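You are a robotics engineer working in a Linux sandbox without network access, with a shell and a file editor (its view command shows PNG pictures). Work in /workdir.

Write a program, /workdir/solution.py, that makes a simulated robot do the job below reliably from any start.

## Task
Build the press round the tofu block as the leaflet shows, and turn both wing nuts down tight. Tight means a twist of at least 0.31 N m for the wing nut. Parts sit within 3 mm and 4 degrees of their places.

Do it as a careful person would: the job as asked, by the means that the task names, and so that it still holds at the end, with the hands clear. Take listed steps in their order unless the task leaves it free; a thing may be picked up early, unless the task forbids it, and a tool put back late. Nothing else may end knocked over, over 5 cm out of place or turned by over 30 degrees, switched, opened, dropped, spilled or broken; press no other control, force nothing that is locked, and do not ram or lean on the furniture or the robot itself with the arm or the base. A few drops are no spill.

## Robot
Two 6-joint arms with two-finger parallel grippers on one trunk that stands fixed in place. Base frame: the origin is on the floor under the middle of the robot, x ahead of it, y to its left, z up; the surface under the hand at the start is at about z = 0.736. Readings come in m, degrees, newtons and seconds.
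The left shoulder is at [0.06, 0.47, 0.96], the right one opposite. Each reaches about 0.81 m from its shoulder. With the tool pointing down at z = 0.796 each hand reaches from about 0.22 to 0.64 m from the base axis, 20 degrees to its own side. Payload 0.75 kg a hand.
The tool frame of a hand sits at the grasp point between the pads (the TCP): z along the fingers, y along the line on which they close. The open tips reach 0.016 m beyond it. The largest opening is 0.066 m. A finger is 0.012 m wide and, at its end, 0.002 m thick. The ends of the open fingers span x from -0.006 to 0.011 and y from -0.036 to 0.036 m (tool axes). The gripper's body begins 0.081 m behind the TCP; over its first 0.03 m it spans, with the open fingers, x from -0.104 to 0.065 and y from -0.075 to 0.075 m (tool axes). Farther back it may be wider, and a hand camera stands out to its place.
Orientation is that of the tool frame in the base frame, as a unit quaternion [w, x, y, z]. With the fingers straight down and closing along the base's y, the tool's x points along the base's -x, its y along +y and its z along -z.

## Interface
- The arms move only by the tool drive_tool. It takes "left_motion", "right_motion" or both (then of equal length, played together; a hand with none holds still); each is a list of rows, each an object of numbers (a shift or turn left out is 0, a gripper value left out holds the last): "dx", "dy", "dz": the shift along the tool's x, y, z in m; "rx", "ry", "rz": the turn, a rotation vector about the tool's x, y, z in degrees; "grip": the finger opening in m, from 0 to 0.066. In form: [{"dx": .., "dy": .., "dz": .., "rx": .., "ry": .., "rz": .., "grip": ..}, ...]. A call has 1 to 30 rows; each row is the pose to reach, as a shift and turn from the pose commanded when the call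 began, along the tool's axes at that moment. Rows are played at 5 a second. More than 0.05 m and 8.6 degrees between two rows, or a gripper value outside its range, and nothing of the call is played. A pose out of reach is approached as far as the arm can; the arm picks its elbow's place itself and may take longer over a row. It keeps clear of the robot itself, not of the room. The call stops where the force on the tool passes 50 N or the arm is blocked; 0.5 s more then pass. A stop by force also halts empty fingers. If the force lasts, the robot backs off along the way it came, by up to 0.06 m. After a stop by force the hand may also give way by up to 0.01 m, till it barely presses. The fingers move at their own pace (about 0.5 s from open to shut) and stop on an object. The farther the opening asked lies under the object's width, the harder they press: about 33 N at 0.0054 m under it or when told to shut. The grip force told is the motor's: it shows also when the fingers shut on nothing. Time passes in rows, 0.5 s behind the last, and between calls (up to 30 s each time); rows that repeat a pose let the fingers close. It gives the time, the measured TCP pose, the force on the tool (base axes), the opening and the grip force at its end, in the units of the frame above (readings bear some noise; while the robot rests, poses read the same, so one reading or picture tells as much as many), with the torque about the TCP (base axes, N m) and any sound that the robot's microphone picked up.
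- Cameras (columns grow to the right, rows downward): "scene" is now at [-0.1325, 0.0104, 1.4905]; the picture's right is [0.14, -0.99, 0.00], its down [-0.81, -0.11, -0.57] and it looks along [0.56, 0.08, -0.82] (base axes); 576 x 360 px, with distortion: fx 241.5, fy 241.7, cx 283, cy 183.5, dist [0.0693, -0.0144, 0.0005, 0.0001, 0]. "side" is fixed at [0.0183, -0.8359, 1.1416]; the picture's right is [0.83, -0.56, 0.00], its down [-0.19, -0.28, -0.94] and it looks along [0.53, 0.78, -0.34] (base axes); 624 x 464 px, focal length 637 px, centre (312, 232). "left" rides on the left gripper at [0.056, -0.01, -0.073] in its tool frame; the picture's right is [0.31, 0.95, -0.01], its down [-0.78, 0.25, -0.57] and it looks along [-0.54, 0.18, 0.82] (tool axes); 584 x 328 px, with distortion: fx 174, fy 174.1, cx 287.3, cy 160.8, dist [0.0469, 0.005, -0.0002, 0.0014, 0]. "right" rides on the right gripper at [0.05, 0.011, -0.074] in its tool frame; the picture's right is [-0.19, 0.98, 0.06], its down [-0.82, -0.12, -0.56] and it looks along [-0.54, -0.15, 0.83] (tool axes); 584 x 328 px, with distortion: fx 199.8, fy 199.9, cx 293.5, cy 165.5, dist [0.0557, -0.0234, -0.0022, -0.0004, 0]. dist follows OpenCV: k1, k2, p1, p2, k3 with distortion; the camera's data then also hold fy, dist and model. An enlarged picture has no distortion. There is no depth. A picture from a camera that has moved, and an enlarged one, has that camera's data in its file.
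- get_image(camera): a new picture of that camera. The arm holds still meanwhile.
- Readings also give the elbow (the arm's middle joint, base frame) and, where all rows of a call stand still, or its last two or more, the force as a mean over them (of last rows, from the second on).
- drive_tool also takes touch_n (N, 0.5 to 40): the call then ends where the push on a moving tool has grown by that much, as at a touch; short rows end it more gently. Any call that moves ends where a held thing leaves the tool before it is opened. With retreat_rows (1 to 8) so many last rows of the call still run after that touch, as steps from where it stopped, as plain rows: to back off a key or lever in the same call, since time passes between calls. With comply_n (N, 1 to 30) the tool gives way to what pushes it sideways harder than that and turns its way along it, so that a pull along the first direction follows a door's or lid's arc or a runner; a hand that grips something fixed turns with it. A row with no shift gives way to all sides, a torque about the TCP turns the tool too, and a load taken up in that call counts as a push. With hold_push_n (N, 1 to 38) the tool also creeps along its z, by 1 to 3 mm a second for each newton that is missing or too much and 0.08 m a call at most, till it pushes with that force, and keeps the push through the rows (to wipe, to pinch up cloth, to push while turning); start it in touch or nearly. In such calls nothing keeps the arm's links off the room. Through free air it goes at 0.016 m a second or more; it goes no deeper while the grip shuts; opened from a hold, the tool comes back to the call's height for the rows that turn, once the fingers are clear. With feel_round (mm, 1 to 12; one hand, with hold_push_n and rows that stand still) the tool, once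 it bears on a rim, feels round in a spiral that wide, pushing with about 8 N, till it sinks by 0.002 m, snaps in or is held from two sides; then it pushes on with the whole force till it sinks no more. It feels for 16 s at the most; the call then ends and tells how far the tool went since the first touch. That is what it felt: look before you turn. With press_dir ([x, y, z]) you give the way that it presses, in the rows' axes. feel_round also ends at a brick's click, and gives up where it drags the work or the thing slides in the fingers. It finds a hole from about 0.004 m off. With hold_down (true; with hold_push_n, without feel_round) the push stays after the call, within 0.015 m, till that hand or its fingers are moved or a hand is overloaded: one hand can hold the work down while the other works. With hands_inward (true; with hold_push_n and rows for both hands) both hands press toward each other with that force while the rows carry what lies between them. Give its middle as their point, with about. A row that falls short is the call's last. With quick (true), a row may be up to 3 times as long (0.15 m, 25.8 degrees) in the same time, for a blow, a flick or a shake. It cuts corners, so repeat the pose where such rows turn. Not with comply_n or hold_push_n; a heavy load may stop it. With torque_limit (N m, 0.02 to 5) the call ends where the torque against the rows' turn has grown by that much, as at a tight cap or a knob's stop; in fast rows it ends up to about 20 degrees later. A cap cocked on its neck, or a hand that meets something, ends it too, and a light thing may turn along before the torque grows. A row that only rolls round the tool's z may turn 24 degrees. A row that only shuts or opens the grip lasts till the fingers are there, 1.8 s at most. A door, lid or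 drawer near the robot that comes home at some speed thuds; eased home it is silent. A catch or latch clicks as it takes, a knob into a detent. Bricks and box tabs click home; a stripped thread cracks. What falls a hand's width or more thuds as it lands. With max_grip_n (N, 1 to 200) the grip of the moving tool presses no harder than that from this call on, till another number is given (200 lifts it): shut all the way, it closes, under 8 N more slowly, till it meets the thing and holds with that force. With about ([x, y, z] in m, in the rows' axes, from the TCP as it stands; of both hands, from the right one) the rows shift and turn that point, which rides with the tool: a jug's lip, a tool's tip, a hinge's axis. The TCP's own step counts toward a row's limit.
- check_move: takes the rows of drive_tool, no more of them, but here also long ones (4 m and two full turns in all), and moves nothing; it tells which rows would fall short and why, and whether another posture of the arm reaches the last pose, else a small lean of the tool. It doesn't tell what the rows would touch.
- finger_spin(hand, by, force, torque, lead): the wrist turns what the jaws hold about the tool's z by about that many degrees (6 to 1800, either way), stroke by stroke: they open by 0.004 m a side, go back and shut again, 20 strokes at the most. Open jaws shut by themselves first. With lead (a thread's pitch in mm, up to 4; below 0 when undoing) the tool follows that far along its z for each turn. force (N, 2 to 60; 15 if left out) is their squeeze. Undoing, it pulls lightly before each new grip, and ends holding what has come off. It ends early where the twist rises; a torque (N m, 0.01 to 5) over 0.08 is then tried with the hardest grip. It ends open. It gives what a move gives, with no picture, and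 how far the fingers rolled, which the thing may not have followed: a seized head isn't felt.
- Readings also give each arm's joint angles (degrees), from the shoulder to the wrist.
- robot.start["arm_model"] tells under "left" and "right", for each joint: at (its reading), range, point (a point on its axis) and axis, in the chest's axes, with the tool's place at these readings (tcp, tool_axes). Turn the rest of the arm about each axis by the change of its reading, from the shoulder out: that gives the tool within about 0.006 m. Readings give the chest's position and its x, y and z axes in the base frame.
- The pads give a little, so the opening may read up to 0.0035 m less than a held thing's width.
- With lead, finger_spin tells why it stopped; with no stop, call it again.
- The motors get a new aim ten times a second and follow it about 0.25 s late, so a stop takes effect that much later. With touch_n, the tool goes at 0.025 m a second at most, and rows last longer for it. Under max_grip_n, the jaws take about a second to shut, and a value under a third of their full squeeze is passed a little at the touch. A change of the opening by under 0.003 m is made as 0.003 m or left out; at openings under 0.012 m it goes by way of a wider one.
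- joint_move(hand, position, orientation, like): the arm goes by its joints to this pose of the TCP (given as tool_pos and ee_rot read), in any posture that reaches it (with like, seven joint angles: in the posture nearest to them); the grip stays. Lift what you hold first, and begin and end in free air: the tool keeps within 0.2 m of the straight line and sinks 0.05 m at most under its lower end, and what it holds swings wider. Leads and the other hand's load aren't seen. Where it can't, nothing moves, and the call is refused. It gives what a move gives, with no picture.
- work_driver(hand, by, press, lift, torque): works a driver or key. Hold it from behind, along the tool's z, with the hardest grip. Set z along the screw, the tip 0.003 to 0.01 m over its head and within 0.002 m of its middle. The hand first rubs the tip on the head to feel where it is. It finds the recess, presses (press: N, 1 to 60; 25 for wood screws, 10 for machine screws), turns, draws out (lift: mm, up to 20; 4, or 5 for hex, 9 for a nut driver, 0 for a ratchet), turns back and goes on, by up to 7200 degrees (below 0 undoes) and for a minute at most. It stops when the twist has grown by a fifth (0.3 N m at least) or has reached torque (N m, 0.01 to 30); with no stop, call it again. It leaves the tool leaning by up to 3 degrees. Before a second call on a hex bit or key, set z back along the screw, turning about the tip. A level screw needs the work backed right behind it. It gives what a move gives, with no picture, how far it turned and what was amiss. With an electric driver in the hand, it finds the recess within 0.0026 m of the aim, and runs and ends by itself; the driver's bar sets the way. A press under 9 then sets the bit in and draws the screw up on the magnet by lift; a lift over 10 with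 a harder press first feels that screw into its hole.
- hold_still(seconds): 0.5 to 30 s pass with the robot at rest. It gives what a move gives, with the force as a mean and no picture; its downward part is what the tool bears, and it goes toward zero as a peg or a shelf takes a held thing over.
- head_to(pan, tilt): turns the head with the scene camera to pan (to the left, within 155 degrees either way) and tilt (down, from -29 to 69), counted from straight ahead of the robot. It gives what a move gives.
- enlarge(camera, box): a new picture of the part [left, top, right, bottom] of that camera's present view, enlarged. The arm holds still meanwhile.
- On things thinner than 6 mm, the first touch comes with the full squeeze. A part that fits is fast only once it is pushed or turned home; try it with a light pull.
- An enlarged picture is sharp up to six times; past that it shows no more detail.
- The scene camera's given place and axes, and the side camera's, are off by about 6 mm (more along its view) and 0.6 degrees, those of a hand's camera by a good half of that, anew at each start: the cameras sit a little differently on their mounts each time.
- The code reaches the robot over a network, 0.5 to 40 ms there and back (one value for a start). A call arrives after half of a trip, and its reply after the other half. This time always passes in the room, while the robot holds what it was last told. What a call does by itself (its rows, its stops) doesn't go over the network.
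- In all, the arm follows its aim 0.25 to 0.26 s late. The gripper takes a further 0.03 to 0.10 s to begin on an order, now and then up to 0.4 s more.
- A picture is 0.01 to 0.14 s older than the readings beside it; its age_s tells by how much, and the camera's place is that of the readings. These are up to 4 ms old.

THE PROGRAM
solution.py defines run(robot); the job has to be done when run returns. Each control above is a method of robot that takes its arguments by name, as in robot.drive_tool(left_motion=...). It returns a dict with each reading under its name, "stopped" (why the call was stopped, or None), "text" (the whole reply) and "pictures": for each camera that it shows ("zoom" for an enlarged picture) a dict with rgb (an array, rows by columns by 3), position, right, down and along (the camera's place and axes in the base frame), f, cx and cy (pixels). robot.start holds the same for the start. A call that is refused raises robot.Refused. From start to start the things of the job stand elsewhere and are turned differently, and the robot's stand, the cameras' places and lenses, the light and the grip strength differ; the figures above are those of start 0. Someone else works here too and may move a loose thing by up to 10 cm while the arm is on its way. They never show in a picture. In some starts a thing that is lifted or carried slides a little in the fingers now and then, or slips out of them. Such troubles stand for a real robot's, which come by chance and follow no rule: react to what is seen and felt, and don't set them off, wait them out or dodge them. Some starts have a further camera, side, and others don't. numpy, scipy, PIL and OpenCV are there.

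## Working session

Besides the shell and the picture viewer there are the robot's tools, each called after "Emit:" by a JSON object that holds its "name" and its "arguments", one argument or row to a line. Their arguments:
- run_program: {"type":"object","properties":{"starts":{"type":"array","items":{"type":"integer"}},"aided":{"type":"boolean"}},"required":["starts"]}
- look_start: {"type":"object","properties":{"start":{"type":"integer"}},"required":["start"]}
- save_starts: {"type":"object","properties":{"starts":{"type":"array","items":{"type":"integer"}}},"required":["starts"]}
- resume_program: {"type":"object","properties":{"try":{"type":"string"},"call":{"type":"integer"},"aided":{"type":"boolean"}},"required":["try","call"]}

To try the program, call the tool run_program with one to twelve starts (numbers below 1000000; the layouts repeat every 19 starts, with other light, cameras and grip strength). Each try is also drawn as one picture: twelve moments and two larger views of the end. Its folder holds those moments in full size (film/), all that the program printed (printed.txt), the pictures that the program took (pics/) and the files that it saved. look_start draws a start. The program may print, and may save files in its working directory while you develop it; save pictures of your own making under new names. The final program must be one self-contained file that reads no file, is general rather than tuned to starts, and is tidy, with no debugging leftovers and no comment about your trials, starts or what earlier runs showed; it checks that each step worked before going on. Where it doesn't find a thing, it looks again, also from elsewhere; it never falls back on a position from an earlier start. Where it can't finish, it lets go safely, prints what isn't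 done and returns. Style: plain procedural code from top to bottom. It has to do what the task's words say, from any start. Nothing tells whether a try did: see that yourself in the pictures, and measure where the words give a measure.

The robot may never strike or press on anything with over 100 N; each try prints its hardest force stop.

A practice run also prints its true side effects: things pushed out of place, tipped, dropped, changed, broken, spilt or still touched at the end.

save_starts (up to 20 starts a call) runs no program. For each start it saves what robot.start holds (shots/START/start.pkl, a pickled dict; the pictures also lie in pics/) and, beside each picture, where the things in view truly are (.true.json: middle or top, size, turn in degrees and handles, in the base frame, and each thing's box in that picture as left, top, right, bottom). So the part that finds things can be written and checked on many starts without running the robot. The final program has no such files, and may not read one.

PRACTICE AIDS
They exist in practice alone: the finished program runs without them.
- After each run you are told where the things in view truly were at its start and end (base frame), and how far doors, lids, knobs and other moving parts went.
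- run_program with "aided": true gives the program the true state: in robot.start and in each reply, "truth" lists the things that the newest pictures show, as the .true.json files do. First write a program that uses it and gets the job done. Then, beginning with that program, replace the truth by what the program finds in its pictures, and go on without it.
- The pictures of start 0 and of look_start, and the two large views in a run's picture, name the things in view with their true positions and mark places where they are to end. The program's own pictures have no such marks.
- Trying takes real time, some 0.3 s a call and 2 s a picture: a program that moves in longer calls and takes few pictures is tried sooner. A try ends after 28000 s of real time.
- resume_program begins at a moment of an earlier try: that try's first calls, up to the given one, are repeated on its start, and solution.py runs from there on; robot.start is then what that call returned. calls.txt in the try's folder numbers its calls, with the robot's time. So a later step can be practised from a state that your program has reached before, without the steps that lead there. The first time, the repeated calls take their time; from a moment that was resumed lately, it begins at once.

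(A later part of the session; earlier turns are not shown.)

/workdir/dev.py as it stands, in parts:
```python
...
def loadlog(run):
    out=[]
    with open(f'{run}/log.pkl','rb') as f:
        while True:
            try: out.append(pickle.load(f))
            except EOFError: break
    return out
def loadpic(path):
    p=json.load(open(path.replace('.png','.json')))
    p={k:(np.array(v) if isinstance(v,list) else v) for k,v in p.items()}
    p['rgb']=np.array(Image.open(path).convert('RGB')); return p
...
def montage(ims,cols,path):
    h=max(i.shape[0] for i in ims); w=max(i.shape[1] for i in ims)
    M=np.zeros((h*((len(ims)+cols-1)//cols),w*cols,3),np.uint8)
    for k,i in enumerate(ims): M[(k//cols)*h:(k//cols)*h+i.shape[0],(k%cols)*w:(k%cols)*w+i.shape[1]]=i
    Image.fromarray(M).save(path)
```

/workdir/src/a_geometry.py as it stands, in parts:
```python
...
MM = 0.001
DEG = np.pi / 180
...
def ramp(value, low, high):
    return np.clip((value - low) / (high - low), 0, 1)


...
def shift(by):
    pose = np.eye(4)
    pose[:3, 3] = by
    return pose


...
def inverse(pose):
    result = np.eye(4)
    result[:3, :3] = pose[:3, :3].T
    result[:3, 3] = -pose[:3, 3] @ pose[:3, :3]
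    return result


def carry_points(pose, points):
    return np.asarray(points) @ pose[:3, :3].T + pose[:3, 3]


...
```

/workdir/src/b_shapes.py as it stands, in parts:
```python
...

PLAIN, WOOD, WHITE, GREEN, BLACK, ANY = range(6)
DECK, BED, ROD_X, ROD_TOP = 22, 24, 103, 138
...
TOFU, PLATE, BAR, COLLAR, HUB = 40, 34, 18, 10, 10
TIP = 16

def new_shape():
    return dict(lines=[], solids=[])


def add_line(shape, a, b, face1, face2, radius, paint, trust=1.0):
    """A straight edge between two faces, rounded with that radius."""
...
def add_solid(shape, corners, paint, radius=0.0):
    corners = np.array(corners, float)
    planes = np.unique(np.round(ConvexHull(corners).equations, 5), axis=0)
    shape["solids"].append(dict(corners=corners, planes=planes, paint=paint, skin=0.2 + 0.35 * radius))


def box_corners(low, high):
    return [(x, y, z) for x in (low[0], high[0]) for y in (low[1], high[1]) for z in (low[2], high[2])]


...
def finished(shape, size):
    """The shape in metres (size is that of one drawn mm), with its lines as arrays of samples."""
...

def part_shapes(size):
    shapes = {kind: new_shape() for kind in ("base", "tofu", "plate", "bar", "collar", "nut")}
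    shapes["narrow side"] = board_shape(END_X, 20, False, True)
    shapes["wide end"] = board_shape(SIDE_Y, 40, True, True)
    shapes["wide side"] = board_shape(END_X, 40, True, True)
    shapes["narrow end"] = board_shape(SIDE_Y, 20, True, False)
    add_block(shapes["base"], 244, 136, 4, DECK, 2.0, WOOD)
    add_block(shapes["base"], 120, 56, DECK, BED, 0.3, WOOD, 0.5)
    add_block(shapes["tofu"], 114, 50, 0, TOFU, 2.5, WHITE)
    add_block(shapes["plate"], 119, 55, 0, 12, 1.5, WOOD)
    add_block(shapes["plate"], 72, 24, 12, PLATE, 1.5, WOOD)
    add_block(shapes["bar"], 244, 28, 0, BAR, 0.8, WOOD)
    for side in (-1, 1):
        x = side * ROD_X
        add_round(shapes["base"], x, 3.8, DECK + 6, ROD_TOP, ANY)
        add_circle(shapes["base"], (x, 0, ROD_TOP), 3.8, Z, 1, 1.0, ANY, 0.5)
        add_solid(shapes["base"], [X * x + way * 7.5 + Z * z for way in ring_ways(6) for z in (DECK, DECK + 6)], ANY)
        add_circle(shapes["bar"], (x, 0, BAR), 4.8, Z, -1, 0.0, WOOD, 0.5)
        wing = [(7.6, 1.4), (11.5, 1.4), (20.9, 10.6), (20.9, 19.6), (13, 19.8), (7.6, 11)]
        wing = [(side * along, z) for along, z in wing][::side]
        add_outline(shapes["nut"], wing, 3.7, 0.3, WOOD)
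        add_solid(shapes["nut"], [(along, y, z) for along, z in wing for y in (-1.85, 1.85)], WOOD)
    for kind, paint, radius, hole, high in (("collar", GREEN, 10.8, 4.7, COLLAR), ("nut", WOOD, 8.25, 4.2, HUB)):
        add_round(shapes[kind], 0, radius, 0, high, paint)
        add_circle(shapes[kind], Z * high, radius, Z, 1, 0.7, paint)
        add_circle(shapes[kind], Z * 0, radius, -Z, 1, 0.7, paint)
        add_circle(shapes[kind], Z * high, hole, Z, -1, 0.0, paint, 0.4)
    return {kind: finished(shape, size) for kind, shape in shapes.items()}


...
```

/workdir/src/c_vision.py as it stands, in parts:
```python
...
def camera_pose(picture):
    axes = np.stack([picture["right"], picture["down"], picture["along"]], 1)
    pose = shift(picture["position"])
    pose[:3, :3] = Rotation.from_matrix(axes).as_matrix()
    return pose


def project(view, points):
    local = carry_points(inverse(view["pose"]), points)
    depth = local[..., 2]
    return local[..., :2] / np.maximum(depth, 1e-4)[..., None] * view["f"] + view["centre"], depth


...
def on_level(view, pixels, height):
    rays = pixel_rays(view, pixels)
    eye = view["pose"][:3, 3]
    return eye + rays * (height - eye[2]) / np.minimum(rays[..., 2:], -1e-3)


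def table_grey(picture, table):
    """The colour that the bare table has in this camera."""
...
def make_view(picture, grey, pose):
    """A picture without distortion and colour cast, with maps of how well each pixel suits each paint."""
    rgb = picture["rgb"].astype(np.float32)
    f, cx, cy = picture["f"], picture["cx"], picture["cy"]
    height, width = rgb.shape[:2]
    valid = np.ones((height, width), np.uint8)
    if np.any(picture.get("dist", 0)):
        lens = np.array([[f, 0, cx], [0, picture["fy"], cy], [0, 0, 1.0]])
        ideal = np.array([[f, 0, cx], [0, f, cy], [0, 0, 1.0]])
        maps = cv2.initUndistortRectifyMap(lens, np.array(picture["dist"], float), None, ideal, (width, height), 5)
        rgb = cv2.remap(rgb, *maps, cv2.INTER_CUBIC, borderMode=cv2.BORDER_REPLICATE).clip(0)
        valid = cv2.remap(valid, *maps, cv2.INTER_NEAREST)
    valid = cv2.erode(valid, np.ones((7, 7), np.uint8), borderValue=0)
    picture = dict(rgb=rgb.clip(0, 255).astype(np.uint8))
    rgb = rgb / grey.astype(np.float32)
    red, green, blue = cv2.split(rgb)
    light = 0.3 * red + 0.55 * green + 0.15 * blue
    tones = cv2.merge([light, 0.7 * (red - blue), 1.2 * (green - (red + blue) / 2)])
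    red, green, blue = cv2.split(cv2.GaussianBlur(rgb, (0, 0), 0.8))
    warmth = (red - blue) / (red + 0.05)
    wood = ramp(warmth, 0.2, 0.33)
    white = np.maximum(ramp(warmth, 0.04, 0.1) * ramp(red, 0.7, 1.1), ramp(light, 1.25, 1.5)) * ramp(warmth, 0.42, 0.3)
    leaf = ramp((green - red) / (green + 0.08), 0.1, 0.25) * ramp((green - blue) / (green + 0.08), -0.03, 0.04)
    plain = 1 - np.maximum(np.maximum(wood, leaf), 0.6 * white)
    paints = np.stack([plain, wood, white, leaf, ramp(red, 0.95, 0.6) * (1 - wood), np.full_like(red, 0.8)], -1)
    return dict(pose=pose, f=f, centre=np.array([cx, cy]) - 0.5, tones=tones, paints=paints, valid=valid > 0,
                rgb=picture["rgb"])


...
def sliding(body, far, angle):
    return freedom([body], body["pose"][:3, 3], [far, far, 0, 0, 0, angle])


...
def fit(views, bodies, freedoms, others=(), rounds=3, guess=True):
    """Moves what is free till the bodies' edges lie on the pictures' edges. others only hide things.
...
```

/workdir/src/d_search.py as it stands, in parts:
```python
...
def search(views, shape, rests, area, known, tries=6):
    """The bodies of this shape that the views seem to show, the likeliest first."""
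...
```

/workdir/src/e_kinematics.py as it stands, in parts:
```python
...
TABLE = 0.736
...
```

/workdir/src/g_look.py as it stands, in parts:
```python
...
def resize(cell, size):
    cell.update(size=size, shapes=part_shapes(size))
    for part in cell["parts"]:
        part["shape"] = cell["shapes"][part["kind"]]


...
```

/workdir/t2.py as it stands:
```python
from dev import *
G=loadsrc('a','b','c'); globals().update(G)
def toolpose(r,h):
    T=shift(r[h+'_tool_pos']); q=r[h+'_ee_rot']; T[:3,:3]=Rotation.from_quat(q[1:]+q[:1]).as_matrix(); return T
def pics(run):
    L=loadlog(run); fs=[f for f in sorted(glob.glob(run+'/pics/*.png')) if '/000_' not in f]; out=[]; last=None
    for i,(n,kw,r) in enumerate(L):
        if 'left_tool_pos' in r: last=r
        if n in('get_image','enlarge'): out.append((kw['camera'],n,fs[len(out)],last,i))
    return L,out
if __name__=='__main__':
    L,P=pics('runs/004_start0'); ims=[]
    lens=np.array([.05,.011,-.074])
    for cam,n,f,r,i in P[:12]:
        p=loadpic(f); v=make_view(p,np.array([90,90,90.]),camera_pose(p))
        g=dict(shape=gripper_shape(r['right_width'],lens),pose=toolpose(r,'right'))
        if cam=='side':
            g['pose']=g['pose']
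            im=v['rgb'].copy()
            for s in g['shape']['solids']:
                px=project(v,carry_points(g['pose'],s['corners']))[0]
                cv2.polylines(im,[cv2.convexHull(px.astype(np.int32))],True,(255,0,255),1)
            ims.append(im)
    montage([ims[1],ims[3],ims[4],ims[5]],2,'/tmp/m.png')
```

View /tmp/m.png

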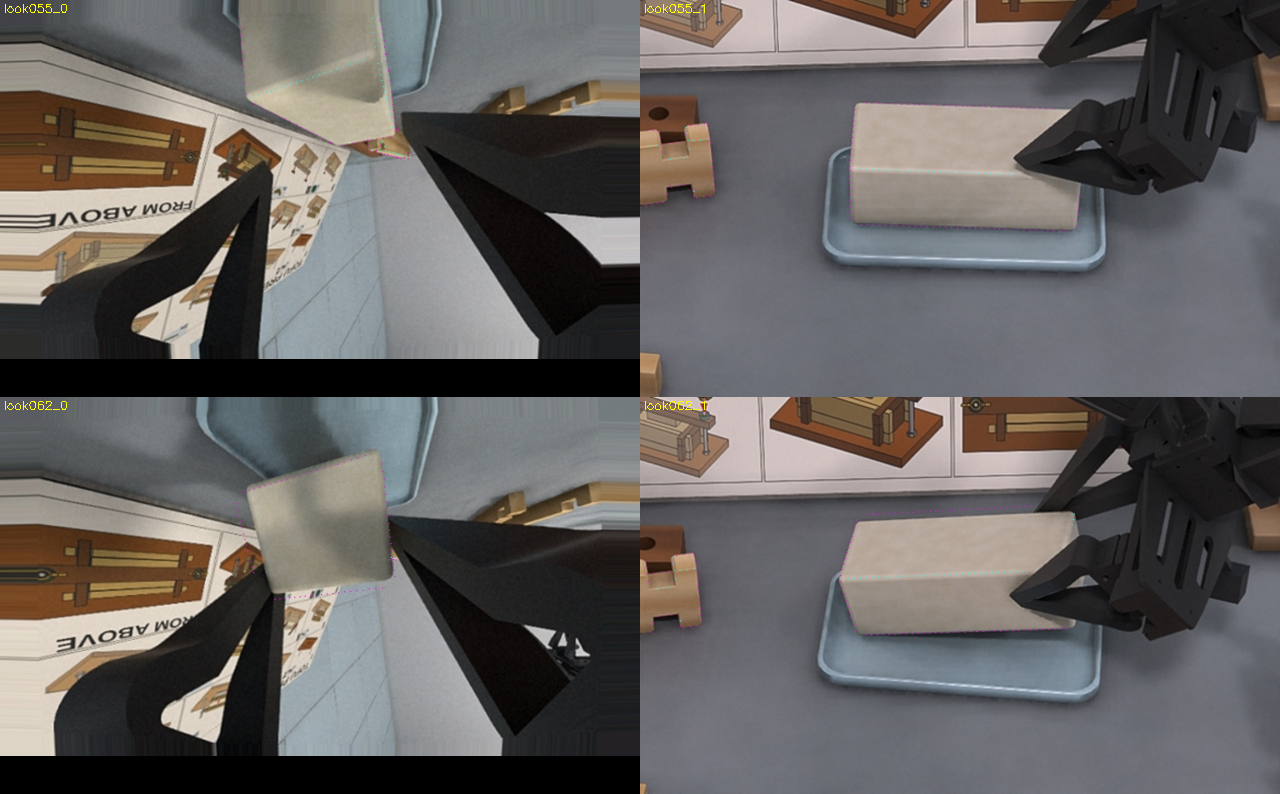

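```bash
cd /workdir && sed -n '36,44p;56,62p' runs/012_start4/calls.txt | cut -c1-110; python - <<'E'
from sim import *
run='runs/012_start4'
cell=pickle.load(open(run+'/cell051.pkl','rb')); resize(cell,cell['size']); tofu=cell['parts'][1]
p=loadpic(run+'/pics/062_zoom.png'); v=make_view(p,cell['scene']['grey'],cell['scene']['pose'])
k=576/640
for h in (0,.004,.008,.011):
    P=on_level(v,np.array([(183,240),(190,165),(465,240),(320,263),(320,270),(320,258),(205,146)])*k,TABLE+h)
    print(h,(carry_points(inverse(tofu['pose']),P)/cell['size'])[:,:2].round(1).tolist())
a=cv2.resize(p['rgb'][110:260,150:390],None,fx=2.5,fy=2.5,interpolation=cv2.INTER_CUBIC)
b=cv2.resize(loadpic(run+'/pics/077_right.png')['rgb'][0:150,170:410],None,fx=2.5,fy=2.5,interpolation=cv2.INTER_CUBIC)
ims=[a,b]
for s in(0,4):
    f=f'shots/{s}/pics/000_side'
    t=[t for t in json.load(open(f+'.true.json'))['things'] if 'tofu' in t['name']][0]['box']; cx,cy=(t[0]+t[2])//2,(t[1]+t[3])//2
    ims.append(cv2.resize(loadpic(f+'.png')['rgb'][cy-32:cy+43,cx-60:cx+60],None,fx=5,fy=5,interpolation=cv2.INTER_CUBIC))
montage(ims,2,'/tmp/m.png')
E
```

```text
36 101.1 s drive_tool
37 107.5 s drive_tool
38 107.5 s get_image
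39 107.5 s enlarge
40 109.8 s drive_tool
41 113.9 s drive_tool
42 120.5 s drive_tool
43 122.0 s drive_tool
44 123.3 s drive_tool
56 153.1 s drive_tool
57 155.4 s drive_tool
58 157.0 s drive_tool
59 159.9 s drive_tool
60 162.2 s drive_tool
61 162.2 s get_image
62 162.3 s enlarge
0 [[126.5, 352.8], [129.7, 265.1], [-152.3, 343.0], [-9.0, 372.6], [-9.1, 379.9], [-8.9, 367.4], [116.4, 240.3]]
0.004 [[125.9, 354.7], [129.1, 267.5], [-151.4, 345.0], [-8.9, 374.5], [-9.0, 381.8], [-8.8, 369.3], [115.8, 242.9]]
0.008 [[125.3, 356.7], [128.5, 270.0], [-150.6, 347.0], [-8.8, 376.4], [-8.9, 383.6], [-8.7, 371.2], [115.2, 245.5]]
0.011 [[124.9, 358.2], [128.0, 271.8], [-150.0, 348.6], [-8.7, 377.8], [-8.8, 385.0], [-8.7, 372.6], [114.8, 247.4]]
```

View /tmp/m.png

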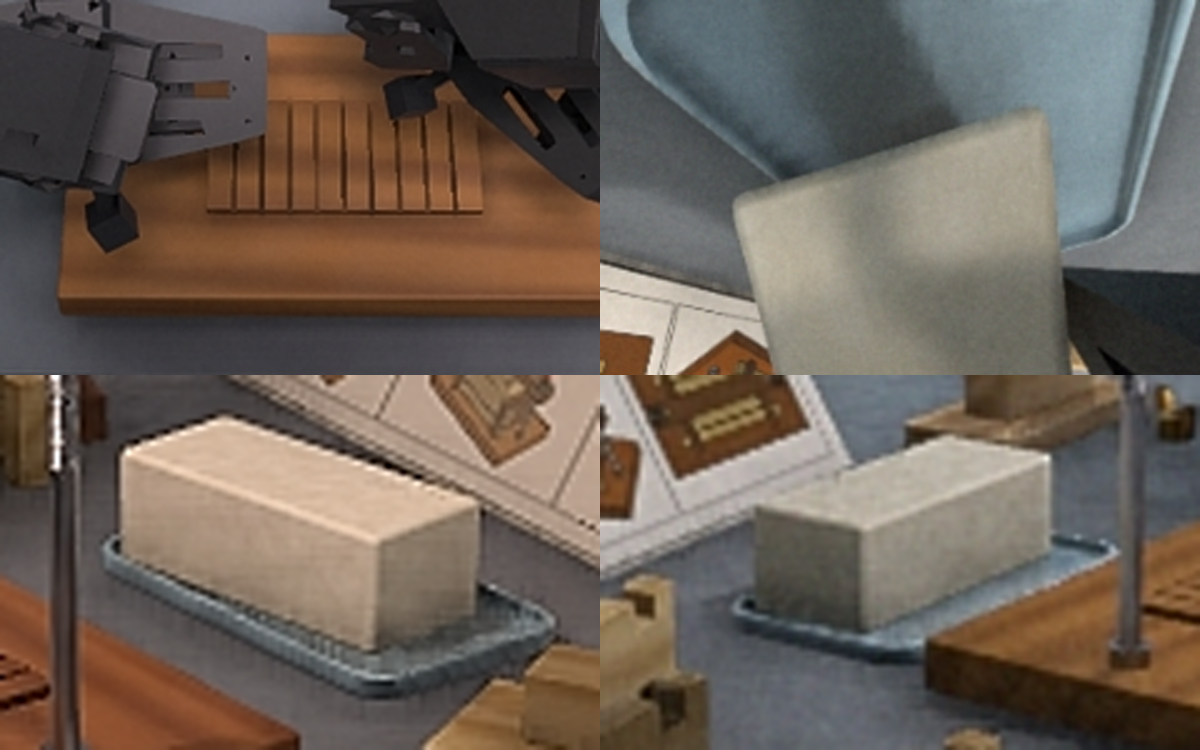

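```bash
cd /workdir && head -8 runs/012_start4/calls.txt | cut -c1-110; tail -2 runs/012_start4/calls.txt; python - <<'E'
from sim import *
run='runs/012_start4'
print([n for n,k,r in loadlog(run)][:12])
cell=pickle.load(open(run+'/cell051.pkl','rb')); resize(cell,cell['size']); tofu=cell['parts'][1]
p=loadpic(run+'/pics/070_zoom.png'); v=make_view(p,cell['scene']['grey'],cell['scene']['pose'])
k=576/640
for h in (0,.004,.008):
    P=on_level(v,np.array([(183,240),(190,165),(465,240),(320,263),(320,270),(320,258),(205,146)])*k,TABLE+h)
    print(h,(carry_points(inverse(tofu['pose']),P)/cell['size'])[:,:2].round(1).tolist())
ims=[]
for r in('009_start21','009_start4','009_start24','009_start8','007_start1','007_start3'):
    L,P=pics('runs/'+r); ps=[loadpic(f) for cam,n,f,r_,i in P if n=='enlarge']; t=[t for t in L[0][2]['truth'] if 'tofu' in t['name']][0]
    grey=table_grey(ps[0],.74); v=make_view(ps[2],grey,camera_pose(ps[2])); cx,cy=project(v,np.array(t['centre']))[0].astype(int)
    c=ps[2]['rgb'][max(cy-45,0):cy+45,cx-80:cx+80]; n=cv2.GaussianBlur(c/grey,(0,0),.8); cool=(n[...,2]-n[...,0])/(n[...,2]+.05)
    ims+=[cv2.resize(x,None,fx=2,fy=2,interpolation=cv2.INTER_CUBIC) for x in(c,np.dstack([(ramp(cool,0,.3)*255).astype(np.uint8)]*3))]
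montage(ims,4,'/tmp/m.png')
E
```

```text
1 0.8 s joint_move
2 1.5 s joint_move
3 5.3 s drive_tool
4 6.3 s head_to
5 6.3 s get_image
6 6.4 s enlarge
7 6.5 s enlarge
8 6.5 s enlarge
63 162.4 s get_image
64 162.5 s enlarge
['start', 'joint_move', 'joint_move', 'drive_tool', 'head_to', 'get_image', 'enlarge', 'enlarge', 'enlarge', 'drive_tool', 'get_image', 'drive_tool']
0 [[70.7, 31.6], [70.3, -23.1], [-71.8, 26.1], [1.3, 45.0], [1.2, 49.8], [1.3, 41.5], [63.2, -37.8]]
0.004 [[70.4, 35.3], [70.0, -19.1], [-71.4, 29.9], [1.3, 48.6], [1.3, 53.4], [1.4, 45.1], [63.0, -33.8]]
0.008 [[70.1, 38.9], [69.7, -15.1], [-70.9, 33.6], [1.4, 52.2], [1.3, 56.9], [1.4, 48.8], [62.7, -29.7]]
```

View /tmp/m.png

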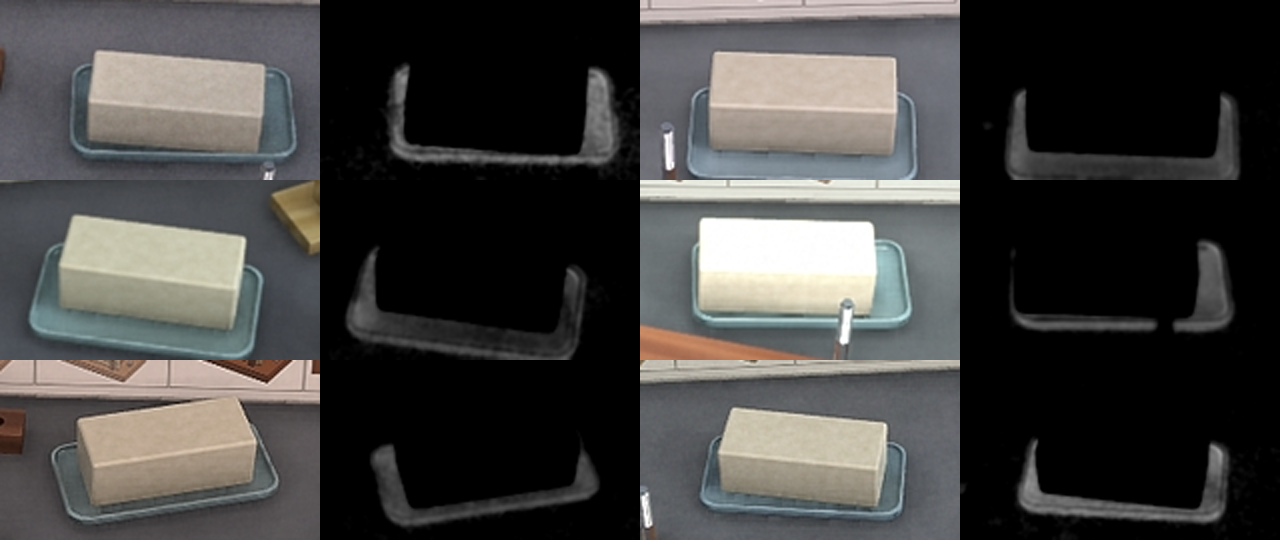

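```bash
cd /workdir && python - <<'E'
s=open('src/b_shapes.py').read()
s=s.replace("PLAIN, WOOD, WHITE, GREEN, BLACK, ANY = range(6)","PLAIN, WOOD, WHITE, GREEN, BLUE, BLACK, ANY = range(7)")
s=s.replace('''def part_shapes(size):
''','''def dish_shape(long=71, wide=39, high=8, rim=3, inset=2):
    shape = new_shape()
    add_solid(shape, box_corners((-long + 4, -wide + 4, 0), (long - 4, wide - 4, DISH_FLOOR)), BLUE)
    for out, along, far, half in ((X, Y, long, wide), (-X, Y, long, wide), (Y, X, wide, long), (-Y, X, wide, long)):
        a, b = out * far + along * (half - 10), out * far - along * (half - 10)
        add_line(shape, a + Z * high, b + Z * high, out, Z, 1.0, BLUE)
        add_line(shape, a - out * inset, b - out * inset, out, -Z, 1.0, BLUE, 0.5)
        add_line(shape, a + Z * high - out * rim, b + Z * high - out * rim, -out, Z, 0.5, BLUE, 0.5)
        add_solid(shape, box_corners(out * (far - rim) - along * (half - 5), out * far + along * (half - 5) + Z * high), BLUE)
    return shape


def part_shapes(size):
''').replace('''    shapes["narrow side"] =''','''    shapes["dish"] = dish_shape()
    shapes["narrow side"] =''').replace("TIP = 16","DISH_FLOOR, TIP = 4, 16")
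open('src/b_shapes.py','w').write(s)
s=open('src/c_vision.py').read()
s=s.replace('''    paints = np.stack([plain, wood, white, leaf, ramp(red, 0.95, 0.6) * (1 - wood), np.full_like(red, 0.8)], -1)''','''    cool, black = ramp(warmth, 0.02, -0.06), ramp(red, 0.95, 0.6) * (1 - wood)
    paints = np.stack([plain, wood, white, leaf, cool, black, np.full_like(red, 0.8)], -1)''')
open('src/c_vision.py','w').write(s)
E
cat > t13.py <<'E'
from sim import *
D=[]
for r in('009_start21','009_start4','009_start24','009_start8','007_start1','007_start3'):
    L,P=pics('runs/'+r); ps=[loadpic(f) for cam,n,f,r_,i in P if n=='enlarge']; T=L[0][2]['truth']; t=[t for t in T if 'tofu' in t['name']][0]
    SC=np.mean([t['size'][0]/n for t in T for k,n in(('press base',.244),('wide side board',.170),('wide end board',.106),('pressing plate',.119)) if t['name']==k]); z=T[0]['foot_top_z'][0]
    grey=table_grey(ps[0],.74); v=make_view(ps[2],grey,camera_pose(ps[2])); x,y=t['centre'][:2]
    tofu=search([v],part_shapes(SC*MM)['tofu'],[shift(Z*(z+.004))],(x-.04,x+.04,y-.04,y+.04),[],1)[0]
    d=dict(pose=shift(-Z*.004)@tofu['pose'],shape=finished(dish_shape(),SC*MM)); fit([v],[d],[sliding(d,.007,DEG)],[tofu]); best=[]
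    for lo in np.arange(68,76,.5):
        for wi in np.arange(36,44,1):
            e=dict(pose=d['pose'],shape=finished(dish_shape(lo,wi),SC*MM)); fit([v],[e],[sliding(e,.002,.1*DEG)],[tofu],rounds=2); s,pl,q=v['last']
            best.append(((q*np.exp(-.5*(pl/.6)**2)).max(1).mean(),lo,wi,e['match']))
    print(r,round(SC,3),round(d['match'],2),(inverse(tofu['pose'])@d['pose'])[:2,3]/MM,np.array(sorted(best)[-2:]).ravel())
E
OMP_NUM_THREADS=1 python t13.py
```

```text
009_start21 0.964 0.76 [-3.42 -1.63] [ 0.37 75.   43.    0.89  0.37 74.5  43.    0.84]
009_start4 1.055 0.96 [-0.14 13.69] [ 0.55 70.5  42.    0.94  0.57 70.5  43.    0.92]
009_start24 1.011 0.98 [ 3.14 14.24] [ 0.51 73.   37.    0.94  0.52 73.   36.    0.94]
009_start8 1.001 0.76 [-10.13   0.72] [ 0.52 69.5  41.    0.73  0.53 68.   39.    0.88]
007_start1 1.083 0.92 [4.07 4.45] [ 0.5  73.   40.    0.92  0.5  71.   40.    0.9 ]
007_start3 1.028 0.99 [1.28 1.43] [ 0.53 71.5  38.    0.99  0.54 71.   37.    0.99]
```

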